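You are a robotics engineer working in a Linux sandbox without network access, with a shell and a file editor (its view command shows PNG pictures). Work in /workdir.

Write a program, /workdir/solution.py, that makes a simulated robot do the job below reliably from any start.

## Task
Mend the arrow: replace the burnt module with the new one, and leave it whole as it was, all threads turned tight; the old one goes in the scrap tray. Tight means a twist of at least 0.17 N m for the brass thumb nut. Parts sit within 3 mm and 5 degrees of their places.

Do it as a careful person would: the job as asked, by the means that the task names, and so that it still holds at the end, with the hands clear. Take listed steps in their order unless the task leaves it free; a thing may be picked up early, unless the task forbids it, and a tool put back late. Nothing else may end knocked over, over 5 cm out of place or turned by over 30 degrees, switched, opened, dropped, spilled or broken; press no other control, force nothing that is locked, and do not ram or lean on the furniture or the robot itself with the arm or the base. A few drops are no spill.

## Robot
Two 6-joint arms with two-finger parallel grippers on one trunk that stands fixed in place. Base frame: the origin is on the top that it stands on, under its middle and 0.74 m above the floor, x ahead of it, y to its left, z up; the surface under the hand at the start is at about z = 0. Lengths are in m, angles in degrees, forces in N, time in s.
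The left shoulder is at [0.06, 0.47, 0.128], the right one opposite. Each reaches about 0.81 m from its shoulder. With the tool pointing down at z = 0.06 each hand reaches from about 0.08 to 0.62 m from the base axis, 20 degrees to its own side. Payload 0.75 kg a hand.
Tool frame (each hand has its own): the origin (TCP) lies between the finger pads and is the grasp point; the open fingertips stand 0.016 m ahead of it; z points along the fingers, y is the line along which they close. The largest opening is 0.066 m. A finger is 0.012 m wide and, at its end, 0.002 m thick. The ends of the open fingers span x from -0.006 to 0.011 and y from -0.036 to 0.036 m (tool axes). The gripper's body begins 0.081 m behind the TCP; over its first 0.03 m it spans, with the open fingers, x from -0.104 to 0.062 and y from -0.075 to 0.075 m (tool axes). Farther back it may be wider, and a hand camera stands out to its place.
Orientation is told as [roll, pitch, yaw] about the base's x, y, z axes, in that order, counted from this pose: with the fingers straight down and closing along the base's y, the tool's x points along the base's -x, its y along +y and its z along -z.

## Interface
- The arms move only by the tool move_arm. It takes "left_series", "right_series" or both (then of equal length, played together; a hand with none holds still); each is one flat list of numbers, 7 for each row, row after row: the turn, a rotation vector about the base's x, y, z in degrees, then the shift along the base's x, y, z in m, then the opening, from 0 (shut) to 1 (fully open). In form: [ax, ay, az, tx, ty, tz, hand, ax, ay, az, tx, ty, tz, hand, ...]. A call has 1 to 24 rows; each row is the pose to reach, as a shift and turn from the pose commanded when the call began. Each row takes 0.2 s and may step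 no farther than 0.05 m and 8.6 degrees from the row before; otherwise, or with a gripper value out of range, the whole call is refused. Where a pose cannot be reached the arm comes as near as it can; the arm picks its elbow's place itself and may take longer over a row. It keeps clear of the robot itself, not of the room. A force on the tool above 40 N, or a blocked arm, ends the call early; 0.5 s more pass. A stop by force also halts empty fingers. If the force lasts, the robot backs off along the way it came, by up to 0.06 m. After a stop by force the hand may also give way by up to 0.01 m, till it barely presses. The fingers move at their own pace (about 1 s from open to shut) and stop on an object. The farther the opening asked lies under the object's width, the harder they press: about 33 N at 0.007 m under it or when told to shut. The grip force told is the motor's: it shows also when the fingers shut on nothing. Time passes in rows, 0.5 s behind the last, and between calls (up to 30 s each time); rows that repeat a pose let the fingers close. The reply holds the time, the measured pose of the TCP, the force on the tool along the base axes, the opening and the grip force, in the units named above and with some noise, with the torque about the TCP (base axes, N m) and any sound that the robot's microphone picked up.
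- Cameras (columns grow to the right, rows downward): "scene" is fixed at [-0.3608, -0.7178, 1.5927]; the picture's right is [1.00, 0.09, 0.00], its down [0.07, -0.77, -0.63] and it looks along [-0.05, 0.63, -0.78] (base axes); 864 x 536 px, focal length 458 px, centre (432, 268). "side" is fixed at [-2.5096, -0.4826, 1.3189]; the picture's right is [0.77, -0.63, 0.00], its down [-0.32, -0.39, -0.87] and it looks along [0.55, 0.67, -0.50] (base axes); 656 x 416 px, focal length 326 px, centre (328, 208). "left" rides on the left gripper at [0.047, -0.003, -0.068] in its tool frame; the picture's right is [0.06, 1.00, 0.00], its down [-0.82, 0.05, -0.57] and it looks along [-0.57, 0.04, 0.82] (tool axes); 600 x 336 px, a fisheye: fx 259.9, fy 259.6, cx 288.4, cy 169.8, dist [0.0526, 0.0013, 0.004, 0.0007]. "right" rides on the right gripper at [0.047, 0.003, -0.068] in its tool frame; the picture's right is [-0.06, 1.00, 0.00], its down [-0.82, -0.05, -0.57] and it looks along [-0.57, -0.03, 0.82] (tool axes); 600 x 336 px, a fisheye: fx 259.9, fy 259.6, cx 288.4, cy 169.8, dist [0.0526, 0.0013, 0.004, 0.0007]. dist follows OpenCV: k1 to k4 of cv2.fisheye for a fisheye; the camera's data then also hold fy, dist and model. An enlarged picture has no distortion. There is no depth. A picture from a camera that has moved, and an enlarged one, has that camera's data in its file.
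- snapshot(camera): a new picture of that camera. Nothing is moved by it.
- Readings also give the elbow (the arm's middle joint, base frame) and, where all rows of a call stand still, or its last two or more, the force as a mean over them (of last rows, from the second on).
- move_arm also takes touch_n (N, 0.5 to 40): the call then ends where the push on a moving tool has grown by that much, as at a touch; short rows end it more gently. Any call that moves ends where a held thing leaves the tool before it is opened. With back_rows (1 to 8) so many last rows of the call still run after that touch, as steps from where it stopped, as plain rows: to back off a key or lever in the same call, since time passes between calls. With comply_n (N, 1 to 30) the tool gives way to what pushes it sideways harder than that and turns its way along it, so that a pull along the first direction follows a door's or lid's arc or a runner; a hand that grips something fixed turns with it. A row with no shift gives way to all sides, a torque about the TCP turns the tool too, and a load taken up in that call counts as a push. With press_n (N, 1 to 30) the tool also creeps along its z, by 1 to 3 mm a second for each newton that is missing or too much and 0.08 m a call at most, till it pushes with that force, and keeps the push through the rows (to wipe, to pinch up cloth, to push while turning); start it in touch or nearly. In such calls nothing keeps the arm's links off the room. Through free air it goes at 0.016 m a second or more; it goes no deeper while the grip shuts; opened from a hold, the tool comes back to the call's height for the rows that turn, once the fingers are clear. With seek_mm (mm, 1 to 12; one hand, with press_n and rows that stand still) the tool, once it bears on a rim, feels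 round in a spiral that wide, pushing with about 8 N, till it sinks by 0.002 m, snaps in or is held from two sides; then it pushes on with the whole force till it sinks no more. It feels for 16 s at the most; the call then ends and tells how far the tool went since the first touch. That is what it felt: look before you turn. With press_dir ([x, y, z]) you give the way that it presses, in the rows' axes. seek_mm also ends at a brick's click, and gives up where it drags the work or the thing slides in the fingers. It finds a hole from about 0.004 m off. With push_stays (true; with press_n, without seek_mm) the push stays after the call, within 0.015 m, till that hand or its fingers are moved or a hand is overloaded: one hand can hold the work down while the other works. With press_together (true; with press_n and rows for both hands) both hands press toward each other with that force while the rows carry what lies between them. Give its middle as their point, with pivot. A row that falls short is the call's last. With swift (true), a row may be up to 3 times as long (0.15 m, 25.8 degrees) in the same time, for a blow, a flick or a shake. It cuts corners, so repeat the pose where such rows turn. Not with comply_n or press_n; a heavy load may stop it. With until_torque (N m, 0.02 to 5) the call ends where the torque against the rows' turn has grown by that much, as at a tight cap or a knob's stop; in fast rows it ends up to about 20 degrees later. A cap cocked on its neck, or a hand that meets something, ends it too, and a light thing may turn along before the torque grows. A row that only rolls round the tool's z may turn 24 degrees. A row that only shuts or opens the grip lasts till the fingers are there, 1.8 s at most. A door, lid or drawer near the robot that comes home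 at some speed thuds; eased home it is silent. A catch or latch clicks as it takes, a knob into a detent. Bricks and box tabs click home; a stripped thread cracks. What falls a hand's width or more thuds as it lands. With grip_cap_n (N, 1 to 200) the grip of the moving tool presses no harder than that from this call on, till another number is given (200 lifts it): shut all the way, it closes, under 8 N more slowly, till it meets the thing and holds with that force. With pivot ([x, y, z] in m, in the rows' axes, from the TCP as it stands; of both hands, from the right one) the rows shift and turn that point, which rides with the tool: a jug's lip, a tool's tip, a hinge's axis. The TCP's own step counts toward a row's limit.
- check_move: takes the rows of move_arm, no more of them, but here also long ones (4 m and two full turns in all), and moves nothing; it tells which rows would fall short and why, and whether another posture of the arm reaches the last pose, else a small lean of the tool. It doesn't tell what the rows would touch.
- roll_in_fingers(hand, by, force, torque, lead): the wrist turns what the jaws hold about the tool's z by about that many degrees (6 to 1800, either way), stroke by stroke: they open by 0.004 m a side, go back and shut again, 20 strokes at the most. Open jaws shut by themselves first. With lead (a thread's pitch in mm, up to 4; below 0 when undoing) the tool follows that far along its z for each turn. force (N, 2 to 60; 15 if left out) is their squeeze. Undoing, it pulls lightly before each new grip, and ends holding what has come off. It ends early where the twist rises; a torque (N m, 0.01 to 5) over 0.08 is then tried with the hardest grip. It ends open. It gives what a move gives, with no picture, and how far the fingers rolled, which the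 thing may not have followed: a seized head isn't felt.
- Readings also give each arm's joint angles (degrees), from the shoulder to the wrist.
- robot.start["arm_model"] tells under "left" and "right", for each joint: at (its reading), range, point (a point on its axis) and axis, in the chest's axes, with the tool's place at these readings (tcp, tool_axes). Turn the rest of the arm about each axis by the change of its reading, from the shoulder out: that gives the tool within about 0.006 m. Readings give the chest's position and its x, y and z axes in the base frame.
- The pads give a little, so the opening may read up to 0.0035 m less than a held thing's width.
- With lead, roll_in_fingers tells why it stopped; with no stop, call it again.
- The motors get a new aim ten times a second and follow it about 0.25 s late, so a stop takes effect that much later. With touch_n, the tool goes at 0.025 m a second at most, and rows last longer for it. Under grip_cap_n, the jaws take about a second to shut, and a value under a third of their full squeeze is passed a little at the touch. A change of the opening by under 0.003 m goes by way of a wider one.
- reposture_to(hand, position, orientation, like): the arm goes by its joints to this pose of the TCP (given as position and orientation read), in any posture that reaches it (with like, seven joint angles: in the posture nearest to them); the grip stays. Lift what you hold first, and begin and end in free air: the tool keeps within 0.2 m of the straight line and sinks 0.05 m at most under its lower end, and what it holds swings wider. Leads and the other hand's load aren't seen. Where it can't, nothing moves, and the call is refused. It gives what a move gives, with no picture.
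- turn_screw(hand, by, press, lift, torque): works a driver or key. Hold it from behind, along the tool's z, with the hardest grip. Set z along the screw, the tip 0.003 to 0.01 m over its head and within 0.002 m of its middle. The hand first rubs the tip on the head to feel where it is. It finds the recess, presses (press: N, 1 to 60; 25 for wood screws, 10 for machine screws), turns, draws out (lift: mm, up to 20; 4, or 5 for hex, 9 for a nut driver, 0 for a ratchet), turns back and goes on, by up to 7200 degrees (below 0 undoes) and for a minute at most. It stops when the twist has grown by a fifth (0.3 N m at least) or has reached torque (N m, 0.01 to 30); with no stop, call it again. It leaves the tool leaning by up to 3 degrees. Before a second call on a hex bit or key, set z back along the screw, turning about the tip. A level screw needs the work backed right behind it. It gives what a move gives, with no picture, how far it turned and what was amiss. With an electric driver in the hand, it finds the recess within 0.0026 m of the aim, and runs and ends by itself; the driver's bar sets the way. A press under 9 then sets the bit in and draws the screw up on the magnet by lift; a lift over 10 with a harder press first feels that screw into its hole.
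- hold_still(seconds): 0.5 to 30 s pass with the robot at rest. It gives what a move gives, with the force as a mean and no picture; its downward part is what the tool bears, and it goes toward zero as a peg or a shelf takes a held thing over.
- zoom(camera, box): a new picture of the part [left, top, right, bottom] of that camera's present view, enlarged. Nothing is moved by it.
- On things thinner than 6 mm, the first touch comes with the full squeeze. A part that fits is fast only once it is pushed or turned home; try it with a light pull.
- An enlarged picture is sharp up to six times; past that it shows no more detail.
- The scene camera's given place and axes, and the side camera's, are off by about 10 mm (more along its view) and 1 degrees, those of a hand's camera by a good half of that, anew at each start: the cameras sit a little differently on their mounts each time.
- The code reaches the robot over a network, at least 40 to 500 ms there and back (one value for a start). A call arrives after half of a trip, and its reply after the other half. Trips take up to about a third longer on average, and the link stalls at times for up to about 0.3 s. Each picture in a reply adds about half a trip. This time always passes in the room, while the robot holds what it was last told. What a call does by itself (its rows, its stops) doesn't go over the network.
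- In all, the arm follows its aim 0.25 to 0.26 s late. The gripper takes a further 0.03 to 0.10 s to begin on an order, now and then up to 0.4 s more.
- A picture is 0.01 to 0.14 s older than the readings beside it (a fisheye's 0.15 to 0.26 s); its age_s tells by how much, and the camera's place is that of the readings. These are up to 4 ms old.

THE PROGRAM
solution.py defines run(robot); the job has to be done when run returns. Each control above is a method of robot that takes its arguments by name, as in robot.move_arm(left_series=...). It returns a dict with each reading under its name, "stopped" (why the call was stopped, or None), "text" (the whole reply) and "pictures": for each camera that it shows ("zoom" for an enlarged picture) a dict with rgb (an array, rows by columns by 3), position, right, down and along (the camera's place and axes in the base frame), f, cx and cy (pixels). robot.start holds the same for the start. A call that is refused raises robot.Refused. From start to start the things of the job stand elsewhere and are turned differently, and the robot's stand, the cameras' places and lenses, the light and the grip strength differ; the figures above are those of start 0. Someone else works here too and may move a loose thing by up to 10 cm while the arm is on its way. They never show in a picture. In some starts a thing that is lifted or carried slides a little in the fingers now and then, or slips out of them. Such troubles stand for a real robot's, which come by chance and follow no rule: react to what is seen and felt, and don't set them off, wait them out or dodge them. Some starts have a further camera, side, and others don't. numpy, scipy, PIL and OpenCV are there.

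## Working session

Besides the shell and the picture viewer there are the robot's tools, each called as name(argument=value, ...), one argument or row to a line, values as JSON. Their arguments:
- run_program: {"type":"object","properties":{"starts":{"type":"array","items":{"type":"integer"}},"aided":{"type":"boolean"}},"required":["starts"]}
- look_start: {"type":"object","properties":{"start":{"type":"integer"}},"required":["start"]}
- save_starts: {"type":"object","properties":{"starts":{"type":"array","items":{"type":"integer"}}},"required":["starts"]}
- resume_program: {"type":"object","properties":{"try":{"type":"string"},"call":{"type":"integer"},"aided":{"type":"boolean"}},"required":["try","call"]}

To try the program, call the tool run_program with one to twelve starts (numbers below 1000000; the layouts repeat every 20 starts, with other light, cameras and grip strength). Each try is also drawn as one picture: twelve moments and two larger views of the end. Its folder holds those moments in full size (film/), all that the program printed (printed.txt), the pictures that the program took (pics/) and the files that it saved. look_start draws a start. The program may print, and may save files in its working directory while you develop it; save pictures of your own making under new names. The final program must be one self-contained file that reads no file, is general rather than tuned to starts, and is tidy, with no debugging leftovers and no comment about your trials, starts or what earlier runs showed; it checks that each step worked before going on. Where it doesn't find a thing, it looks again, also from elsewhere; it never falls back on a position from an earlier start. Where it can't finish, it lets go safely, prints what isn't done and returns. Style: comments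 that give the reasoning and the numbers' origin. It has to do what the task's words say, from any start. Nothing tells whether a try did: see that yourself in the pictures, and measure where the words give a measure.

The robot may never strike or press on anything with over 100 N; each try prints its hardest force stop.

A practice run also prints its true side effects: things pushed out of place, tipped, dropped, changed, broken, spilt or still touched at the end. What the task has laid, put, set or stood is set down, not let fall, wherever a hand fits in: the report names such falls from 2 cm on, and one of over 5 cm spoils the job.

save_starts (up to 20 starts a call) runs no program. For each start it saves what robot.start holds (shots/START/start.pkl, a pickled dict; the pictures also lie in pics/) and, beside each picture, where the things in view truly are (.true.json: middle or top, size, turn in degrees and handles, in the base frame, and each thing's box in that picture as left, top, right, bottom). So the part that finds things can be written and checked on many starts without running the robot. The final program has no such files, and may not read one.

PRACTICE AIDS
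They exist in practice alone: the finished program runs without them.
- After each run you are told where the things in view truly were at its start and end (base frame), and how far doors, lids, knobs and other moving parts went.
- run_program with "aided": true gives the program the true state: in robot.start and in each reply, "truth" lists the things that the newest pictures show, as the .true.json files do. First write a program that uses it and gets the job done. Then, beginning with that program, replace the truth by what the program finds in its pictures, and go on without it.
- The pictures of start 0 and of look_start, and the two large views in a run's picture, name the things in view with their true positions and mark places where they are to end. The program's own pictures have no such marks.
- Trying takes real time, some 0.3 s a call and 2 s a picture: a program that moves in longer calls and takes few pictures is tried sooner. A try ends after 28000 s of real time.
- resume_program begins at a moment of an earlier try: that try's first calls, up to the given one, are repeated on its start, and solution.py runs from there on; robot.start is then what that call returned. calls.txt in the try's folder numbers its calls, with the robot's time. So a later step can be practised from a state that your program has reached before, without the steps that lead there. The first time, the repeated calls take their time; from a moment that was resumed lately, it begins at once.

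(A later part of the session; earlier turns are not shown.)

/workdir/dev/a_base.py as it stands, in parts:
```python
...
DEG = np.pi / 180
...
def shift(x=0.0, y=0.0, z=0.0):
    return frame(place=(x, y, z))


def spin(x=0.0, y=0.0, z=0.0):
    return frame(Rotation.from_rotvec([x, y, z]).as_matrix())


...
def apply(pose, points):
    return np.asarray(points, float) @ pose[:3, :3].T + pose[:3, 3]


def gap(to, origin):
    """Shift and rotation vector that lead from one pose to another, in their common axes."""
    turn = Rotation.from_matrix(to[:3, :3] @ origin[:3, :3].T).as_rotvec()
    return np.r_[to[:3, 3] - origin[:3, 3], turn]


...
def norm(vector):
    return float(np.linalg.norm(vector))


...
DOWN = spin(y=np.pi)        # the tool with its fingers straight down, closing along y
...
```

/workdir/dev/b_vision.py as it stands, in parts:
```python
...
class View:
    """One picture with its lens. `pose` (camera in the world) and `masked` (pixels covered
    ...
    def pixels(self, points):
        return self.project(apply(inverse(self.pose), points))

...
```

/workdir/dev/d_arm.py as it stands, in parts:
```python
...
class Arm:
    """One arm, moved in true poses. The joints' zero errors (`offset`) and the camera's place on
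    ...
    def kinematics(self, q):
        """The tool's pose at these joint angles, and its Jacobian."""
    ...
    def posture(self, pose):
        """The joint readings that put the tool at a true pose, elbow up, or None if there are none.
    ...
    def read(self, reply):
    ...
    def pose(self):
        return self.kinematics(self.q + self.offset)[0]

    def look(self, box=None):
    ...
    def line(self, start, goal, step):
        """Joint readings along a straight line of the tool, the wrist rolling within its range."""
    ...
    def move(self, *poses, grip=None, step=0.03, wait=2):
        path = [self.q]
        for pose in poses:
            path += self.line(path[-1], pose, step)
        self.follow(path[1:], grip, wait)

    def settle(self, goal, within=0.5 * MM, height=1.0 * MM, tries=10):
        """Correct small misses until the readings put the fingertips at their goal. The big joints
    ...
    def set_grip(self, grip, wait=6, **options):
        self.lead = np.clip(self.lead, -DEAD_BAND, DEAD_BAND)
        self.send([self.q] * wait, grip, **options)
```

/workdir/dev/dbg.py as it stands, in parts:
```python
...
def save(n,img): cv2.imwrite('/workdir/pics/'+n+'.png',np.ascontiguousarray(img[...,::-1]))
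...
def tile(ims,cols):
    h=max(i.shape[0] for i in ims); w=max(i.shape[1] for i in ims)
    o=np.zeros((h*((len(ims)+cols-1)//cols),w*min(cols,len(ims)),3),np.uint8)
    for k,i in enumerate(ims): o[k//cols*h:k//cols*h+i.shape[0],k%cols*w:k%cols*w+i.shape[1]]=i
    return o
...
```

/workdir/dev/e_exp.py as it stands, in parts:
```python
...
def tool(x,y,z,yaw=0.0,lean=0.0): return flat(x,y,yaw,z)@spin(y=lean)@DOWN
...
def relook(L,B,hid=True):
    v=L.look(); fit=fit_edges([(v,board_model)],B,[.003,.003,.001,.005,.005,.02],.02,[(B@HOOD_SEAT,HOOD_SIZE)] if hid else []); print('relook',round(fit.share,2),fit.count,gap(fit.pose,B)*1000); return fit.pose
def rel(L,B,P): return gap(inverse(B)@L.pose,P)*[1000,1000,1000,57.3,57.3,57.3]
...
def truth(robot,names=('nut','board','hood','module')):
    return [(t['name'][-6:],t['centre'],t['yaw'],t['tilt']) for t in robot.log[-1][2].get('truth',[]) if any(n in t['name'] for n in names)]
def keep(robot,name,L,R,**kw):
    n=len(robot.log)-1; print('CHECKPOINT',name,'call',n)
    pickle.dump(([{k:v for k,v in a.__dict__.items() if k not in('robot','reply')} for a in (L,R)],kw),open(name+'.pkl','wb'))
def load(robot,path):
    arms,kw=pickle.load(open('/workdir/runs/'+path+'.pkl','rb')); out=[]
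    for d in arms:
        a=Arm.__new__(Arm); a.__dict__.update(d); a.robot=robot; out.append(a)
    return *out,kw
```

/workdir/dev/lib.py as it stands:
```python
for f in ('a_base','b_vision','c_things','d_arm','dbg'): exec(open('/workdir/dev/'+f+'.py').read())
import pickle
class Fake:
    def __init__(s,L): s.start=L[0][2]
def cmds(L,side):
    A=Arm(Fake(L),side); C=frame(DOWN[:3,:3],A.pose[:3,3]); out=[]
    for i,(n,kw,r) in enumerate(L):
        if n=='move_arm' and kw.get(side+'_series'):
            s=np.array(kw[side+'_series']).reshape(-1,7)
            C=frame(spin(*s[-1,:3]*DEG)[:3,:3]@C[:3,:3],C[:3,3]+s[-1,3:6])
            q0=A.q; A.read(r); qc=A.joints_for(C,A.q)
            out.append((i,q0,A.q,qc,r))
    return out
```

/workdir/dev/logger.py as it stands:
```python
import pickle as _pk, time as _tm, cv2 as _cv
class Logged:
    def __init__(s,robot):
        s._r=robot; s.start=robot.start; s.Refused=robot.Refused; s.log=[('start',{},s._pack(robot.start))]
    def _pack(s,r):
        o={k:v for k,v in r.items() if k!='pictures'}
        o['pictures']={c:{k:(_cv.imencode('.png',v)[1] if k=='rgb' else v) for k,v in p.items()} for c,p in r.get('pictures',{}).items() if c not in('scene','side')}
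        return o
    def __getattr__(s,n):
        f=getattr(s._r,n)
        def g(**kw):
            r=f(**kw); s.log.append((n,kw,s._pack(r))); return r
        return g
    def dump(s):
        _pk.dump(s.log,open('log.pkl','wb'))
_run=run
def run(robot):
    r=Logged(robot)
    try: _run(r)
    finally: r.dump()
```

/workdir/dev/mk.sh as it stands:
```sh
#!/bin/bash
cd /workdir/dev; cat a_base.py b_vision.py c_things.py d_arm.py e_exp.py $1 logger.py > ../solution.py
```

View /workdir/pics/m.png

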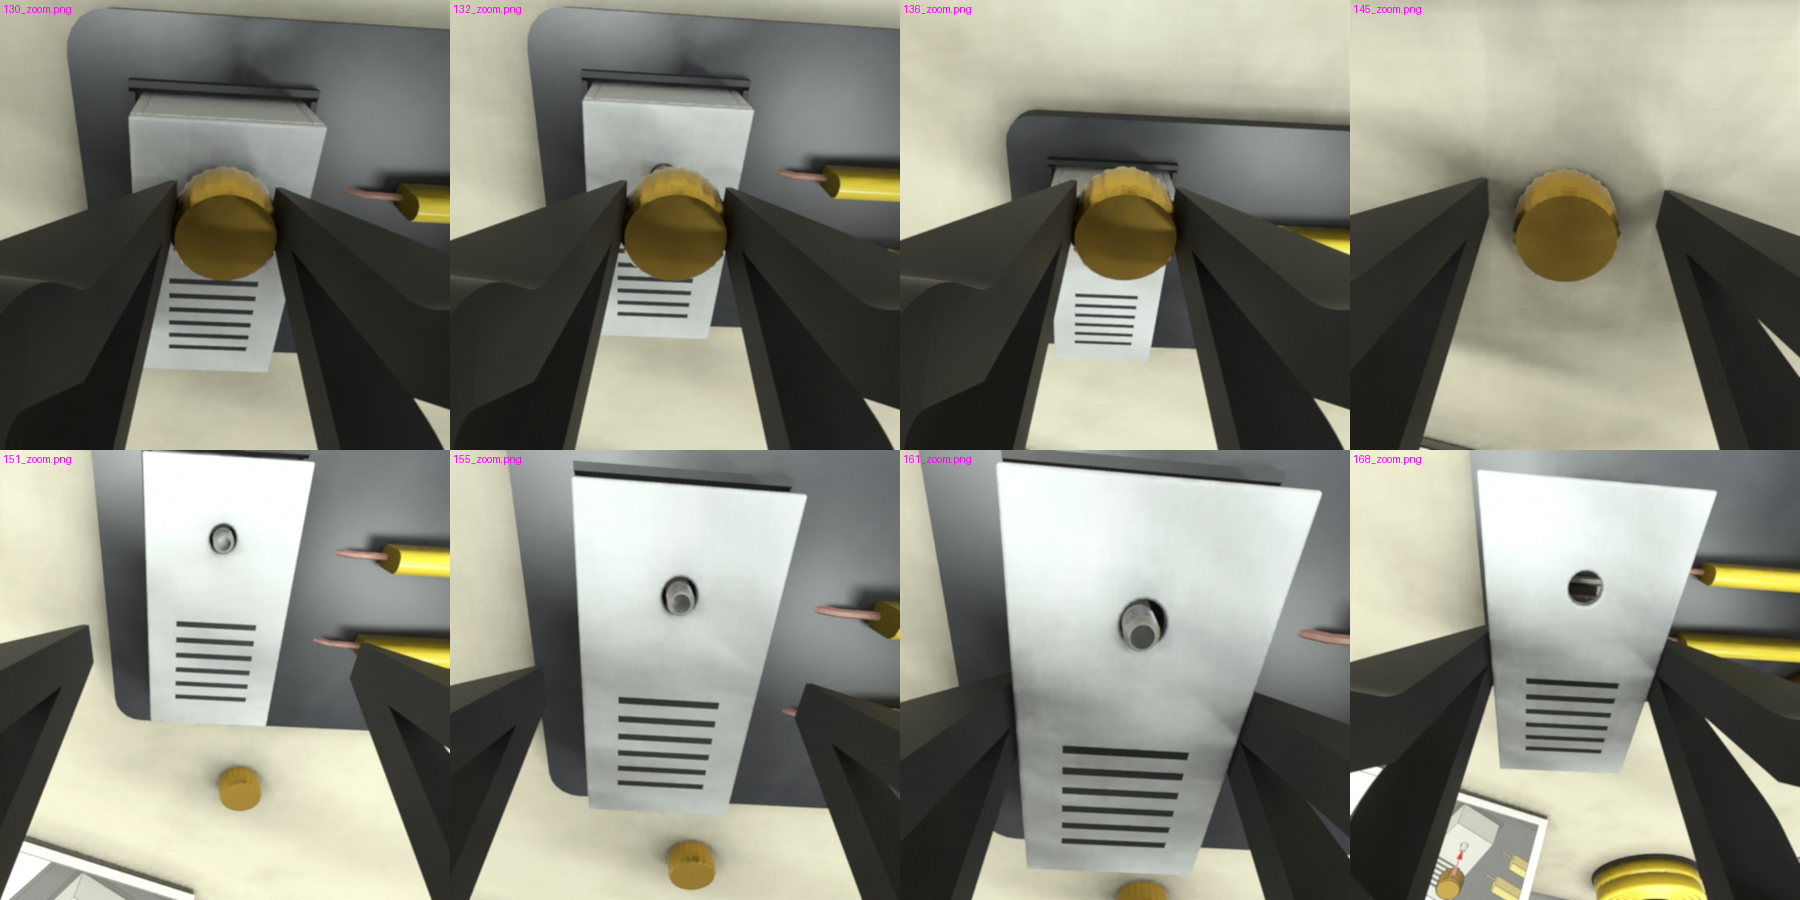

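View /workdir/pics/m2.png

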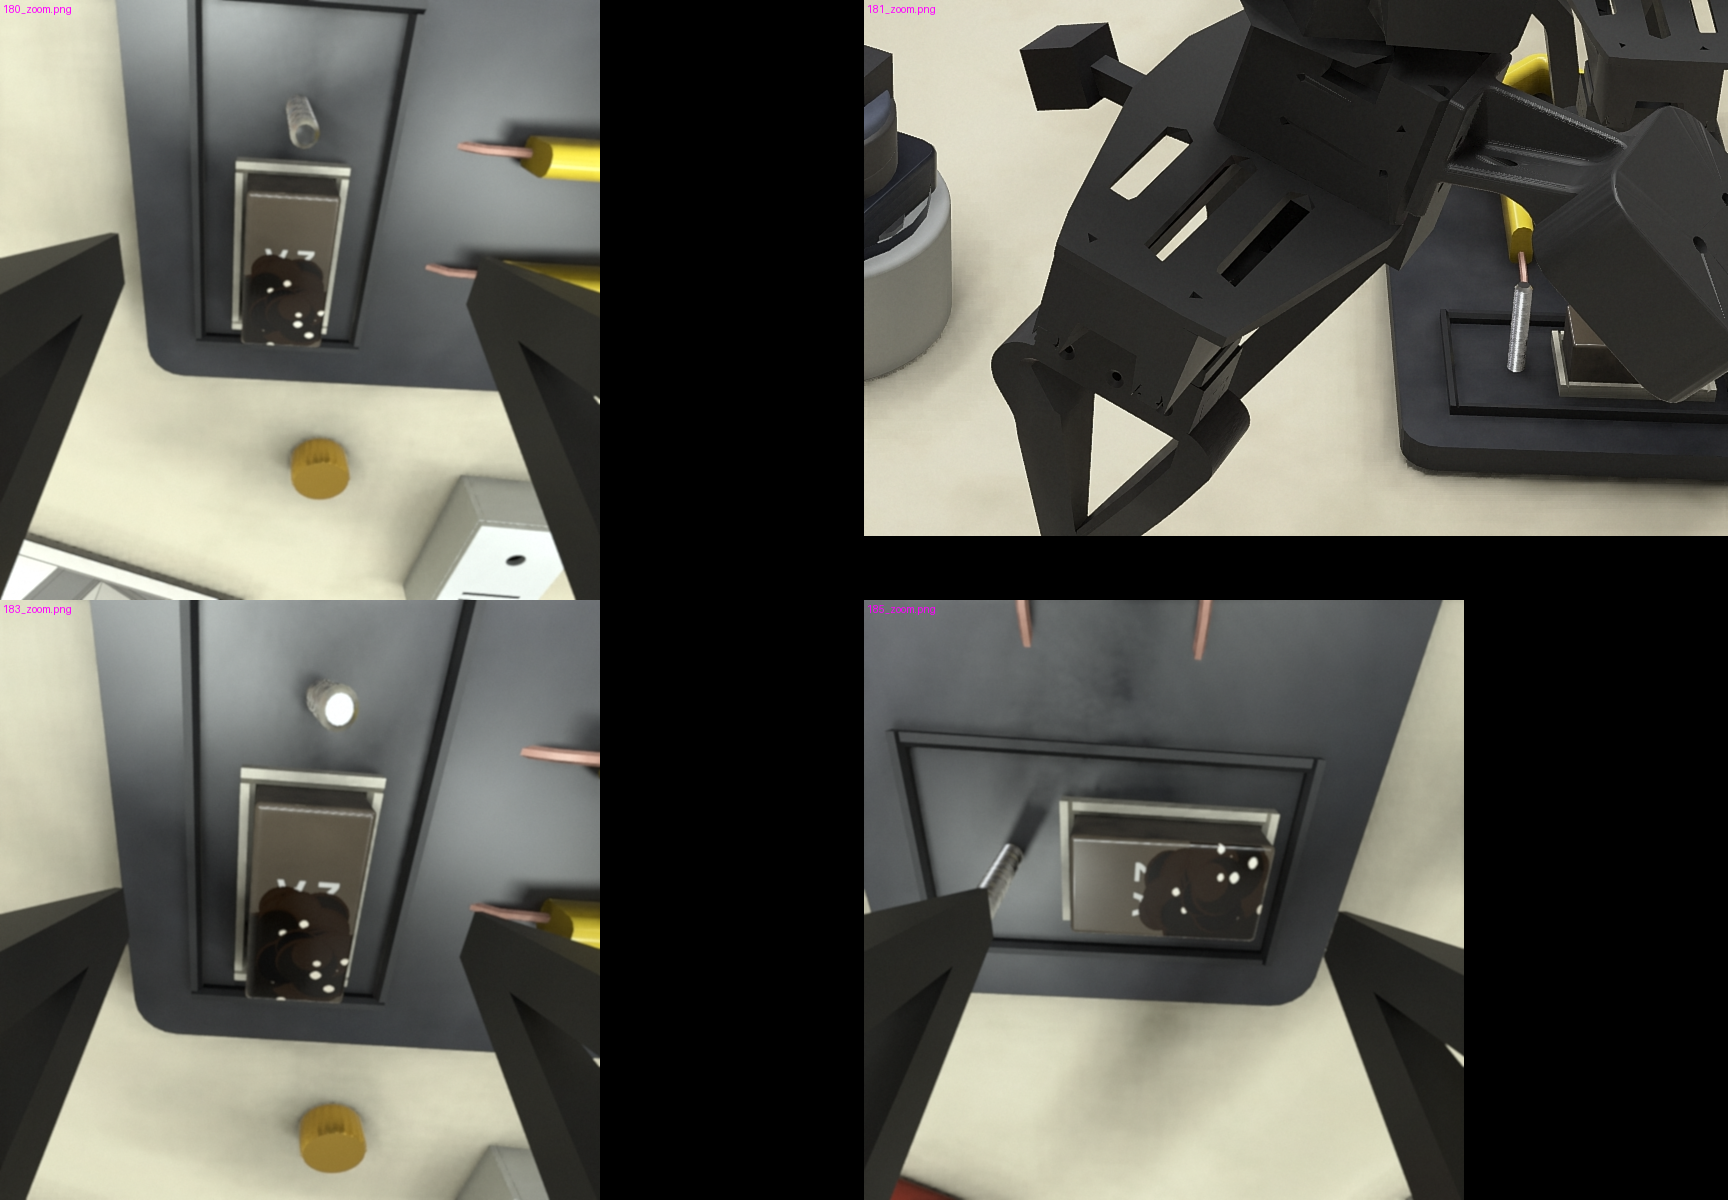

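```bash
cd /workdir/dev; cat > x5.py <<'E'
def run(robot):
    L,R,kw=load(robot,'010_start16/open'); B=kw['B']
    M=tool(.075,.016,.036,np.pi/2)
    L.move(B@shift(z=.025)@M,grip=.65); L.settle(B@shift(z=.025)@M); B=relook(L,B,False)
    L.move(B@M,step=.005); L.settle(B@M); L.look([170,0,430,260])
    L.set_grip(0.,grip_cap_n=200); print(L.opening,rel(L,B,M)); L.look([170,0,430,260])
    J=L.kinematics(L.q)[1]; q0=L.q.copy()
    for k in range(1,16):
        L.move(B@shift(z=.002*k)@M,step=.003,wait=0); L.look([170,0,430,260]); print(k,rel(L,B,M),L.force,L.opening,[l for l in L.reply['text'].split('\n') if 'sound' in l or 'stop' in l],truth(robot,('board','burnt')))
    keep(robot,'pulled',L,R,B=B)
E
./mk.sh x5.py
```

```text
(no output)
```

resume_program(
  try="010_start16",
  call=149,
  aided=true,
)

```text
start 16: the program ran to its end; ended at 287 s after 42 calls; force stops 0; side effects: arrow burnt is still touched; picture: runs/011_start16/film.png
truly, at the start (base frame, m): arrow sign board middle [0.227, 0.157, 0.024], turned -63.0 degrees; grey hood middle [0.261, 0.09, 0.026], turned -63.0 degrees; new module middle [0.163, -0.119, 0.01], turned 80.0 degrees; brass thumb nut middle [0.239, 0.079, 0.047], turned -63.0 degrees; scrap tray top [0.276, -0.152, 0.004], turned 82.0 degrees; scrap tray middle [0.276, -0.152, 0.012], turned 82.0 degrees; arrow sign leaflet middle [0.571, -0.008, 0.133], turned -90.0 degrees; yellow neon reel middle [0.545, 0.405, 0.018], turned -138.0 degrees; blue neon vee middle [0.294, -0.315, 0.008], turned -86.0 degrees; orange neon curl middle [0.391, -0.34, 0.008], turned -98.0 degrees; long blue neon stroke middle [0.195, -0.315, 0.008], turned -93.0 degrees
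truly, at the end (base frame, m): arrow sign board middle [0.227, 0.157, 0.053], turned -63.0 degrees; grey hood middle [0.364, 0.267, 0.014], turned -67.0 degrees; new module middle [0.163, -0.119, 0.01], turned 80.0 degrees; brass thumb nut middle [0.355, 0.165, 0.007], turned -36.0 degrees; burnt module middle [0.274, 0.097, 0.053], turned -63.0 degrees; scrap tray top [0.276, -0.152, 0.004], turned 82.0 degrees; scrap tray middle [0.276, -0.152, 0.012], turned 82.0 degrees; blue neon vee middle [0.294, -0.315, 0.008], turned -86.0 degrees; long blue neon stroke middle [0.195, -0.315, 0.008], turned -93.0 degrees; orange neon curl middle [0.391, -0.34, 0.008], turned -98.0 degrees; arrow sign leaflet middle [0.571, -0.008, 0.133], turned -90.0 degrees; marked clear plate middle [0.27, -0.53, 0.005], turned -90.0 degrees; yellow neon reel middle [0.545, 0.405, 0.018], turned -138.0 degrees; cocktail sign leaflet middle [0.569, -0.53, 0.133], turned -90.0 degrees
0.78 89 [-0.22 -0.19  0.34  0.12  0.18 -0.93]
0.0228 [-0.37 -0.53 -0.54  0.22  0.08  0.13]
1 [-0.97 -1.33  0.91 -0.19  0.37 -0.06] [-3.3  3.6 -5.5] 0.0228 [] [(' board', [0.226, 0.157, 0.025], -63.0, 1), ('module', [0.274, 0.097, 0.024], -63.0, 0)]
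2 [ 0.27  0.27  1.91 -0.18  0.17  0.15] [-1.   0.3 -7.2] 0.0228 [] [(' board', [0.227, 0.157, 0.026], -63.0, 1), ('module', [0.275, 0.098, 0.024], -63.0, 1)]
3 [ 0.94  1.06  3.86  0.14 -0.13  0.37] [ 3.7 -6.  -9.4] 0.0228 [] [(' board', [0.229, 0.157, 0.027], -63.0, 1), ('module', [0.276, 0.097, 0.026], -63.0, 1)]
4 [-1.26  0.56  7.58  0.14  0.19 -0.01] [ 1.5 -3.2 -9.7] 0.0228 [] [(' board', [0.227, 0.159, 0.031], -63.0, 1), ('module', [0.275, 0.099, 0.03], -63.0, 0)]
5 [-0.41 -1.43 10.04 -0.15  0.28 -0.3 ] [ 0.2  0.1 -9.5] 0.0228 [] [(' board', [0.226, 0.157, 0.033], -63.0, 1), ('module', [0.274, 0.097, 0.032], -63.0, 0)]
6 [-0.06  0.41 11.05 -0.15  0.18 -0.09] [ 1.4 -2.6 -9.7] 0.0228 [] [(' board', [0.229, 0.157, 0.036], -63.0, 1), ('module', [0.277, 0.097, 0.035], -63.0, 1)]
7 [ 1.14  0.69 15.11  0.19 -0.41  0.04] [  1.1  -1.8 -10.4] 0.0228 [] [(' board', [0.229, 0.157, 0.037], -63.0, 1), ('module', [0.276, 0.097, 0.037], -63.0, 1)]
8 [ 0.02  0.51 15.82  0.18 -0.11 -0.06] [ 2.6 -3.4 -9.2] 0.0228 [] [(' board', [0.228, 0.158, 0.039], -63.0, 1), ('module', [0.275, 0.098, 0.038], -63.0, 1)]
9 [-0.75 -1.55 17.96 -0.22  0.07 -0.05] [ 0.9 -1.8 -9.5] 0.0228 [] [(' board', [0.226, 0.157, 0.041], -63.0, 1), ('module', [0.273, 0.098, 0.041], -63.0, 1)]
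10 [-0.93 -1.22 20.28 -0.21  0.07 -0.03] [ 0.6 -1.4 -9.8] 0.0228 [] [(' board', [0.226, 0.158, 0.044], -63.0, 1), ('module', [0.273, 0.098, 0.043], -63.0, 1)]
11 [ 1.12  0.35 23.84  0.21 -0.11 -0.  ] [-0.9  1.2 -9. ] 0.0228 [] [(' board', [0.228, 0.157, 0.046], -63.0, 1), ('module', [0.276, 0.097, 0.046], -63.0, 1)]
12 [ 0.94  0.44 24.35  0.22 -0.21  0.  ] [  5.5 -10.4  -6.9] 0.0228 [] [(' board', [0.228, 0.157, 0.047], -63.0, 1), ('module', [0.276, 0.097, 0.046], -63.0, 1)]
13 [-1.36  0.3  24.39 -0.22  0.49 -0.1 ] [  0.4  -2.5 -11. ] 0.0228 [] [(' board', [0.227, 0.159, 0.048], -63.0, 1), ('module', [0.275, 0.099, 0.047], -63.0, 0)]
14 [-0.24  0.28 26.9  -0.19  0.08 -0.08] [ 1.  -1.1 -9.7] 0.0228 [] [(' board', [0.228, 0.158, 0.05], -63.0, 1), ('module', [0.275, 0.098, 0.049], -63.0, 1)]
15 [ 0.2  -0.72 30.76  0.14 -0.32  0.04] [ 1.4  0.4 -9.4] 0.0228 [] [(' board', [0.227, 0.157, 0.053], -63.0, 1), ('module', [0.274, 0.097, 0.053], -63.0, 1)]
CHECKPOINT pulled call 42
```

```bash
cd /workdir/runs; ls; cat 011*/printed.txt | cut -c1-330 | head -60; ls 011*/pics/*.png
```

```text
002_start16
003_start16
004_start16
004_start2
004_start5
005_start16
006_start16
006_start2
007_start16
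008_start16
009_start16
010_start16
011_start16
relook 0.78 89 [-0.22 -0.19  0.34  0.12  0.18 -0.93]
0.0228 [-0.37 -0.53 -0.54  0.22  0.08  0.13]
1 [-0.97 -1.33  0.91 -0.19  0.37 -0.06] [-3.3  3.6 -5.5] 0.0228 [] [(' board', [0.226, 0.157, 0.025], -63.0, 1), ('module', [0.274, 0.097, 0.024], -63.0, 0)]
2 [ 0.27  0.27  1.91 -0.18  0.17  0.15] [-1.   0.3 -7.2] 0.0228 [] [(' board', [0.227, 0.157, 0.026], -63.0, 1), ('module', [0.275, 0.098, 0.024], -63.0, 1)]
3 [ 0.94  1.06  3.86  0.14 -0.13  0.37] [ 3.7 -6.  -9.4] 0.0228 [] [(' board', [0.229, 0.157, 0.027], -63.0, 1), ('module', [0.276, 0.097, 0.026], -63.0, 1)]
4 [-1.26  0.56  7.58  0.14  0.19 -0.01] [ 1.5 -3.2 -9.7] 0.0228 [] [(' board', [0.227, 0.159, 0.031], -63.0, 1), ('module', [0.275, 0.099, 0.03], -63.0, 0)]
5 [-0.41 -1.43 10.04 -0.15  0.28 -0.3 ] [ 0.2  0.1 -9.5] 0.0228 [] [(' board', [0.226, 0.157, 0.033], -63.0, 1), ('module', [0.274, 0.097, 0.032], -63.0, 0)]
6 [-0.06  0.41 11.05 -0.15  0.18 -0.09] [ 1.4 -2.6 -9.7] 0.0228 [] [(' board', [0.229, 0.157, 0.036], -63.0, 1), ('module', [0.277, 0.097, 0.035], -63.0, 1)]
7 [ 1.14  0.69 15.11  0.19 -0.41  0.04] [  1.1  -1.8 -10.4] 0.0228 [] [(' board', [0.229, 0.157, 0.037], -63.0, 1), ('module', [0.276, 0.097, 0.037], -63.0, 1)]
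8 [ 0.02  0.51 15.82  0.18 -0.11 -0.06] [ 2.6 -3.4 -9.2] 0.0228 [] [(' board', [0.228, 0.158, 0.039], -63.0, 1), ('module', [0.275, 0.098, 0.038], -63.0, 1)]
9 [-0.75 -1.55 17.96 -0.22  0.07 -0.05] [ 0.9 -1.8 -9.5] 0.0228 [] [(' board', [0.226, 0.157, 0.041], -63.0, 1), ('module', [0.273, 0.098, 0.041], -63.0, 1)]
10 [-0.93 -1.22 20.28 -0.21  0.07 -0.03] [ 0.6 -1.4 -9.8] 0.0228 [] [(' board', [0.226, 0.158, 0.044], -63.0, 1), ('module', [0.273, 0.098, 0.043], -63.0, 1)]
11 [ 1.12  0.35 23.84  0.21 -0.11 -0.  ] [-0.9  1.2 -9. ] 0.0228 [] [(' board', [0.228, 0.157, 0.046], -63.0, 1), ('module', [0.276, 0.097, 0.046], -63.0, 1)]
12 [ 0.94  0.44 24.35  0.22 -0.21  0.  ] [  5.5 -10.4  -6.9] 0.0228 [] [(' board', [0.228, 0.157, 0.047], -63.0, 1), ('module', [0.276, 0.097, 0.046], -63.0, 1)]
13 [-1.36  0.3  24.39 -0.22  0.49 -0.1 ] [  0.4  -2.5 -11. ] 0.0228 [] [(' board', [0.227, 0.159, 0.048], -63.0, 1), ('module', [0.275, 0.099, 0.047], -63.0, 0)]
14 [-0.24  0.28 26.9  -0.19  0.08 -0.08] [ 1.  -1.1 -9.7] 0.0228 [] [(' board', [0.228, 0.158, 0.05], -63.0, 1), ('module', [0.275, 0.098, 0.049], -63.0, 1)]
15 [ 0.2  -0.72 30.76  0.14 -0.32  0.04] [ 1.4  0.4 -9.4] 0.0228 [] [(' board', [0.227, 0.157, 0.053], -63.0, 1), ('module', [0.274, 0.097, 0.053], -63.0, 1)]
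CHECKPOINT pulled call 42
011_start16/pics/182_zoom.png
011_start16/pics/189_left.png
011_start16/pics/192_zoom.png
011_start16/pics/195_zoom.png
011_start16/pics/197_zoom.png
011_start16/pics/199_zoom.png
011_start16/pics/201_zoom.png
011_start16/pics/203_zoom.png
011_start16/pics/205_zoom.png
011_start16/pics/207_zoom.png
011_start16/pics/209_zoom.png
011_start16/pics/211_zoom.png
011_start16/pics/213_zoom.png
011_start16/pics/216_zoom.png
011_start16/pics/218_zoom.png
011_start16/pics/220_zoom.png
011_start16/pics/222_zoom.png
011_start16/pics/224_zoom.png
011_start16/pics/226_zoom.png
```

```bash
cd /workdir/dev; cat >> e_exp.py <<'E'
def leaning(x,y,z,psi,theta,rho):
    # tips at x,y,z; wrist towards heading psi, by theta from upright; rho=0: fisheye on the lower side
    return shift(x,y,z)@spin(z=psi)@spin(y=theta)@spin(z=np.pi)@DOWN@spin(z=rho)@shift(z=-.016)
def rows_to(A,*poses):
    o=A.kinematics(A.command)[0]; sag=A.command-A.q-A.lead; rows=[]
    for P in poses:
        q=A.posture(P)
        if q is None: return None
        d=gap(A.kinematics(q+sag)[0],o); rows+=[*(d[3:]/DEG),*d[:3],A.grip]
    return [float(v) for v in rows]
E
cat > x5.py <<'E'
def run(robot):
    L,R,kw=load(robot,'010_start16/open'); B=kw['B']
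    M=tool(.075,.016,.036,np.pi/2)
    L.move(B@shift(z=.025)@M,grip=.6); L.move(B@M,step=.005); L.settle(B@M)
    R.grip=0.
    first=True
    for yp in (0,-.025,-.055):
      for psi in (0,-30,-60):
        for rho in (0,90,180,-90):
            out=[]
            for theta in (30,40,50,60):
                P=B@leaning(.111,yp,.012,psi*DEG,theta*DEG,rho*DEG)
                rows=rows_to(R,P@shift(z=-.06),P)
                if rows is None: out.append('noik'); continue
                try: t=robot.check_move(right_series=rows)['text']
                except robot.Refused as e: t='REF '+str(e)
                if first and 'every' not in t: print(t); first=False
                out.append('OK' if 'every' in t else t.replace('\n',' ')[:70])
            print(yp,psi,rho,out)
E
./mk.sh x5.py
```

```text
(no output)
```

resume_program(
  try="010_start16",
  call=149,
  aided=true,
)

```text
start 16: the program ran to its end; ended at 299 s after 151 calls; force stops 0; side effects: none; picture: runs/012_start16/film.png
truly, at the start (base frame, m): arrow sign board middle [0.227, 0.157, 0.024], turned -63.0 degrees; grey hood middle [0.261, 0.09, 0.026], turned -63.0 degrees; new module middle [0.163, -0.119, 0.01], turned 80.0 degrees; brass thumb nut middle [0.239, 0.079, 0.047], turned -63.0 degrees; scrap tray top [0.276, -0.152, 0.004], turned 82.0 degrees; scrap tray middle [0.276, -0.152, 0.012], turned 82.0 degrees; arrow sign leaflet middle [0.571, -0.008, 0.133], turned -90.0 degrees; yellow neon reel middle [0.545, 0.405, 0.018], turned -138.0 degrees; blue neon vee middle [0.294, -0.315, 0.008], turned -86.0 degrees; orange neon curl middle [0.391, -0.34, 0.008], turned -98.0 degrees; long blue neon stroke middle [0.195, -0.315, 0.008], turned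 -93.0 degrees
truly, at the end (base frame, m): arrow sign board middle [0.227, 0.157, 0.024], turned -63.0 degrees; grey hood middle [0.364, 0.267, 0.014], turned -67.0 degrees; new module middle [0.163, -0.119, 0.01], turned 80.0 degrees; brass thumb nut middle [0.355, 0.165, 0.007], turned -36.0 degrees; burnt module middle [0.275, 0.098, 0.022], turned -63.0 degrees; scrap tray top [0.276, -0.152, 0.004], turned 82.0 degrees; scrap tray middle [0.276, -0.152, 0.012], turned 82.0 degrees; blue neon vee middle [0.294, -0.315, 0.008], turned -86.0 degrees; long blue neon stroke middle [0.195, -0.315, 0.008], turned -93.0 degrees; orange neon curl middle [0.391, -0.34, 0.008], turned -98.0 degrees; arrow sign leaflet middle [0.571, -0.008, 0.133], turned -90.0 degrees; marked clear plate middle [0.27, -0.53, 0.005], turned -90.0 degrees; yellow neon reel middle [0.545, 0.405, 0.018], turned -138.0 degrees; cocktail sign leaflet middle [0.569, -0.53, 0.133], turned -90.0 degrees
ow 1: joint 6 at its end (1 is', 'right hand would fall short: row 1, 2 (row 1: joint 4 at its end (1 is']
0 -60 -90 ['OK', 'OK', 'OK', 'OK']
-0.025 0 0 ['right hand would fall short: row 2 (row 2: the arm would meet the othe', 'OK', 'OK', 'OK']
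-0.025 0 90 ['OK', 'OK', 'OK', 'OK']
-0.025 0 180 ['OK', 'OK', 'OK', 'OK']
-0.025 0 -90 ['right hand would fall short: row 1, 2 (row 1: joint 6 at its end (1 is', 'noik', 'OK', 'OK']
-0.025 -30 0 ['right hand would fall short: row 2 (row 2: the arm would meet the othe', 'OK', 'OK', 'OK']
-0.025 -30 90 ['OK', 'OK', 'OK', 'OK']
-0.025 -30 180 ['OK', 'OK', 'OK', 'OK']
-0.025 -30 -90 ['right hand would fall short: row 1, 2 (row 1: joint 6 at its end (1 is', 'right hand would fall short: row 1, 2 (row 1: joint 6 at its end (1 is', 'OK', 'OK']
-0.025 -60 0 ['right hand would fall short: row 2 (row 2: the arm would meet the othe', 'OK', 'OK', 'OK']
-0.025 -60 90 ['OK', 'OK', 'right hand would fall short: row 1, 2 (row 1: joint 6 at its end (1 is', "right hand would fall short: row 1, 2 (row 1: the arm can't take that "]
-0.025 -60 180 ['right hand would fall short: row 1, 2 (row 1: joint 6 at its end (1 is', 'right hand would fall short: row 1, 2 (row 1: joint 6 at its end (1 is', 'right hand would fall short: row 1, 2 (row 1: joint 6 at its end (1 is', 'right hand would fall short: row 1, 2 (row 1: joint 4 at its end (1 is']
-0.025 -60 -90 ['OK', 'OK', 'OK', 'OK']
-0.055 0 0 ['OK', 'OK', 'OK', 'OK']
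-0.055 0 90 ['OK', 'OK', 'OK', 'OK']
-0.055 0 180 ['OK', 'OK', 'OK', 'OK']
-0.055 0 -90 ['right hand would fall short: row 1, 2 (row 1: joint 6 at its end (1 is', 'noik', 'OK', 'OK']
-0.055 -30 0 ['OK', 'OK', 'OK', 'OK']
-0.055 -30 90 ['OK', 'OK', 'OK', 'OK']
-0.055 -30 180 ['OK', 'OK', 'OK', 'OK']
-0.055 -30 -90 ['right hand would fall short: row 1, 2 (row 1: joint 6 at its end (1 is', 'right hand would fall short: row 1, 2 (row 1: joint 6 at its end (1 is', 'OK', 'OK']
-0.055 -60 0 ['OK', 'OK', 'OK', 'OK']
-0.055 -60 90 ['OK', 'OK', 'right hand would fall short: row 1, 2 (row 1: joint 6 at its end (1 is', "right hand would fall short: row 1, 2 (row 1: the arm can't take that "]
-0.055 -60 180 ['right hand would fall short: row 1, 2 (row 1: joint 6 at its end (1 is', 'right hand would fall short: row 1, 2 (row 1: joint 6 at its end (1 is', 'right hand would fall short: row 1, 2 (row 1: joint 6 at its end (1 is', 'right hand would fall short: row 1, 2 (row 1: joint 4 at its end (1 is']
-0.055 -60 -90 ['OK', 'OK', 'OK', 'OK']
```

```bash
cd /workdir/runs; cat 012*/printed.txt | cut -c1-420 | head -24
```

```text
right hand would fall short: row 1, 2 (row 1: the arm would meet the other arm; short by 0.008 m and 3.0 degrees; no clear posture reaches the last pose from here; it does with the tool turned by [13.0, 7.0, 0.0] degrees about the base axes)
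0 0 0 ['right hand would fall short: row 1, 2 (row 1: the arm would meet the o', 'right hand would fall short: row 2 (row 2: the arm would meet the othe', 'OK', 'OK']
0 0 90 ['OK', 'OK', 'OK', 'OK']
0 0 180 ['OK', 'OK', 'OK', 'OK']
0 0 -90 ['right hand would fall short: row 1, 2 (row 1: joint 6 at its end (1 is', 'noik', 'OK', 'OK']
0 -30 0 ['right hand would fall short: row 1, 2 (row 1: the arm would meet the o', 'right hand would fall short: row 2 (row 2: the arm would meet the othe', 'OK', 'OK']
0 -30 90 ['OK', 'OK', 'OK', 'OK']
0 -30 180 ['OK', 'OK', 'OK', 'OK']
0 -30 -90 ['right hand would fall short: row 1, 2 (row 1: joint 6 at its end (1 is', 'right hand would fall short: row 1, 2 (row 1: joint 6 at its end (1 is', 'OK', 'OK']
0 -60 0 ['right hand would fall short: row 1, 2 (row 1: the arm would meet the o', 'right hand would fall short: row 2 (row 2: the arm would meet the othe', 'OK', 'OK']
0 -60 90 ['OK', 'OK', 'right hand would fall short: row 1, 2 (row 1: joint 6 at its end (1 is', "right hand would fall short: row 1, 2 (row 1: the arm can't take that "]
0 -60 180 ['right hand would fall short: row 1, 2 (row 1: joint 6 at its end (1 is', 'right hand would fall short: row 1, 2 (row 1: joint 6 at its end (1 is', 'right hand would fall short: row 1, 2 (row 1: joint 6 at its end (1 is', 'right hand would fall short: row 1, 2 (row 1: joint 4 at its end (1 is']
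0 -60 -90 ['OK', 'OK', 'OK', 'OK']
-0.025 0 0 ['right hand would fall short: row 2 (row 2: the arm would meet the othe', 'OK', 'OK', 'OK']
-0.025 0 90 ['OK', 'OK', 'OK', 'OK']
-0.025 0 180 ['OK', 'OK', 'OK', 'OK']
-0.025 0 -90 ['right hand would fall short: row 1, 2 (row 1: joint 6 at its end (1 is', 'noik', 'OK', 'OK']
-0.025 -30 0 ['right hand would fall short: row 2 (row 2: the arm would meet the othe', 'OK', 'OK', 'OK']
-0.025 -30 90 ['OK', 'OK', 'OK', 'OK']
-0.025 -30 180 ['OK', 'OK', 'OK', 'OK']
-0.025 -30 -90 ['right hand would fall short: row 1, 2 (row 1: joint 6 at its end (1 is', 'right hand would fall short: row 1, 2 (row 1: joint 6 at its end (1 is', 'OK', 'OK']
-0.025 -60 0 ['right hand would fall short: row 2 (row 2: the arm would meet the othe', 'OK', 'OK', 'OK']
-0.025 -60 90 ['OK', 'OK', 'right hand would fall short: row 1, 2 (row 1: joint 6 at its end (1 is', "right hand would fall short: row 1, 2 (row 1: the arm can't take that "]
-0.025 -60 180 ['right hand would fall short: row 1, 2 (row 1: joint 6 at its end (1 is', 'right hand would fall short: row 1, 2 (row 1: joint 6 at its end (1 is', 'right hand would fall short: row 1, 2 (row 1: joint 6 at its end (1 is', 'right hand would fall short: row 1, 2 (row 1: joint 4 at its end (1 is']
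```

```bash
cd /workdir/dev; cat > x5.py <<'E'
def run(robot):
    L,R=Arm(robot,'left'),Arm(robot,'right')
    sc=View(robot.start['pictures']['scene']); print(sc.pose,sc.focal,sc.size)
    L.move(tool(.25,.35,.25))
    p=np.array([.33,-.08,.09]); mid=p+[0,0,.09]
    ray=mid-sc.pose[:3,3]; ray/=norm(ray); psi=np.arctan2(ray[1],ray[0]); th=np.arcsin(-ray[2]); print(psi/DEG,th/DEG)
    out=[]
    for grip in (0.,.36):
      for rho in (0,90,180,-90):
        P=leaning(*p,psi,th,rho*DEG)
        if R.posture(P) is None: print('no',rho); continue
        R.move(P,grip=grip,wait=6)
        c=sc.pixels(apply(R.pose,[0,0,-.08])); h=sc.focal[0]*.14/norm(mid-sc.pose[:3,3])
        z=robot.zoom(camera='scene',box=[int(c[0]-h),int(c[1]-h),int(c[0]+h),int(c[1]+h)])['pictures']['zoom']
        out.append((grip,rho,R.pose,z))
    pickle.dump(out,open('shape.pkl','wb'))
E
./mk.sh x5.py
```

```text
(no output)
```

run_program(
  starts=[16],
  aided=true,
)

```text
start 16: the program ran to its end; ended at 63 s after 22 calls; force stops 0; side effects: none; picture: runs/013_start16/film.png
truly, at the start (base frame, m): arrow sign board middle [0.227, 0.157, 0.024], turned -63.0 degrees; grey hood middle [0.261, 0.09, 0.026], turned -63.0 degrees; new module middle [0.163, -0.119, 0.01], turned 80.0 degrees; brass thumb nut middle [0.239, 0.079, 0.047], turned -63.0 degrees; scrap tray top [0.276, -0.152, 0.004], turned 82.0 degrees; scrap tray middle [0.276, -0.152, 0.012], turned 82.0 degrees; arrow sign leaflet middle [0.571, -0.008, 0.133], turned -90.0 degrees; yellow neon reel middle [0.545, 0.405, 0.018], turned -138.0 degrees; blue neon vee middle [0.294, -0.315, 0.008], turned -86.0 degrees; orange neon curl middle [0.391, -0.34, 0.008], turned -98.0 degrees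; long blue neon stroke middle [0.195, -0.315, 0.008], turned -93.0 degrees
truly, at the end (base frame, m): arrow sign board middle [0.227, 0.157, 0.024], turned -63.0 degrees; grey hood middle [0.261, 0.09, 0.026], turned -63.0 degrees; new module middle [0.163, -0.119, 0.01], turned 80.0 degrees; brass thumb nut middle [0.239, 0.079, 0.047], turned -63.0 degrees; scrap tray top [0.276, -0.152, 0.004], turned 82.0 degrees; scrap tray middle [0.276, -0.152, 0.012], turned 82.0 degrees; arrow sign leaflet middle [0.571, -0.008, 0.133], turned -90.0 degrees; blue neon vee middle [0.294, -0.315, 0.008], turned -86.0 degrees; orange neon curl middle [0.391, -0.34, 0.008], turned -98.0 degrees; long blue neon stroke middle [0.195, -0.315, 0.008], turned -93.0 degrees; yellow neon reel middle [0.545, 0.405, 0.018], turned -138.0 degrees; orange neon arc middle [0.225, 0.714, 0.008], turned 180.0 degrees
[[ 0.87  0.23 -0.44  0.52]
 [ 0.5  -0.41  0.76 -0.74]
 [-0.   -0.88 -0.47  0.64]
 [ 0.    0.    0.    1.  ]] [564.2 564.2] [864 536]
106.03853538178862 34.082691696803664
```

```bash
cd /workdir/dev; cat > t12.py <<'E'
exec(open('lib.py').read())
O=pickle.load(open('/workdir/runs/013_start16/shape.pkl','rb')); ims=[]
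for g,rho,P,z in O:
    v=View(z); img=np.clip(z['rgb'].astype(float)**.7*5.3,0,255).astype(np.uint8).copy()
    ax=0 if abs(rho)==90 else 1
    for a in np.arange(-.12,.121,.02):
        pts=np.zeros((2,3)); pts[:,ax]=a; pts[:,2]=[.016,-.204]; uv=v.pixels(apply(P,pts)).round().astype(int); cv2.line(img,tuple(uv[0]),tuple(uv[1]),(255,0,0) if abs(a)<1e-6 else (0,200,255),1)
        cv2.putText(img,'%s%d'%('xy'[ax],round(a*1000)),tuple(uv[0]+[-12,12]),0,.35,(255,0,255),1)
    for b in np.arange(.016,-.205,-.02):
        pts=np.zeros((2,3)); pts[:,ax]=[-.12,.12]; pts[:,2]=b; uv=v.pixels(apply(P,pts)).round().astype(int); cv2.line(img,tuple(uv[0]),tuple(uv[1]),(0,200,255),1)
        cv2.putText(img,'%d'%round((.016-b)*1000),tuple(uv[0]),0,.35,(255,0,255),1)
    cv2.putText(img,f'{g} {rho}',(5,15),0,.5,(255,0,0),1); ims.append(img); print(g,rho,img.shape)
save('m',tile(ims,3))
E
python3 t12.py
```

```text
0.0 0 (536, 864, 3)
0.0 90 (536, 864, 3)
0.0 180 (536, 864, 3)
0.0 -90 (536, 864, 3)
0.36 0 (536, 864, 3)
0.36 90 (536, 864, 3)
0.36 180 (536, 864, 3)
0.36 -90 (536, 864, 3)
```

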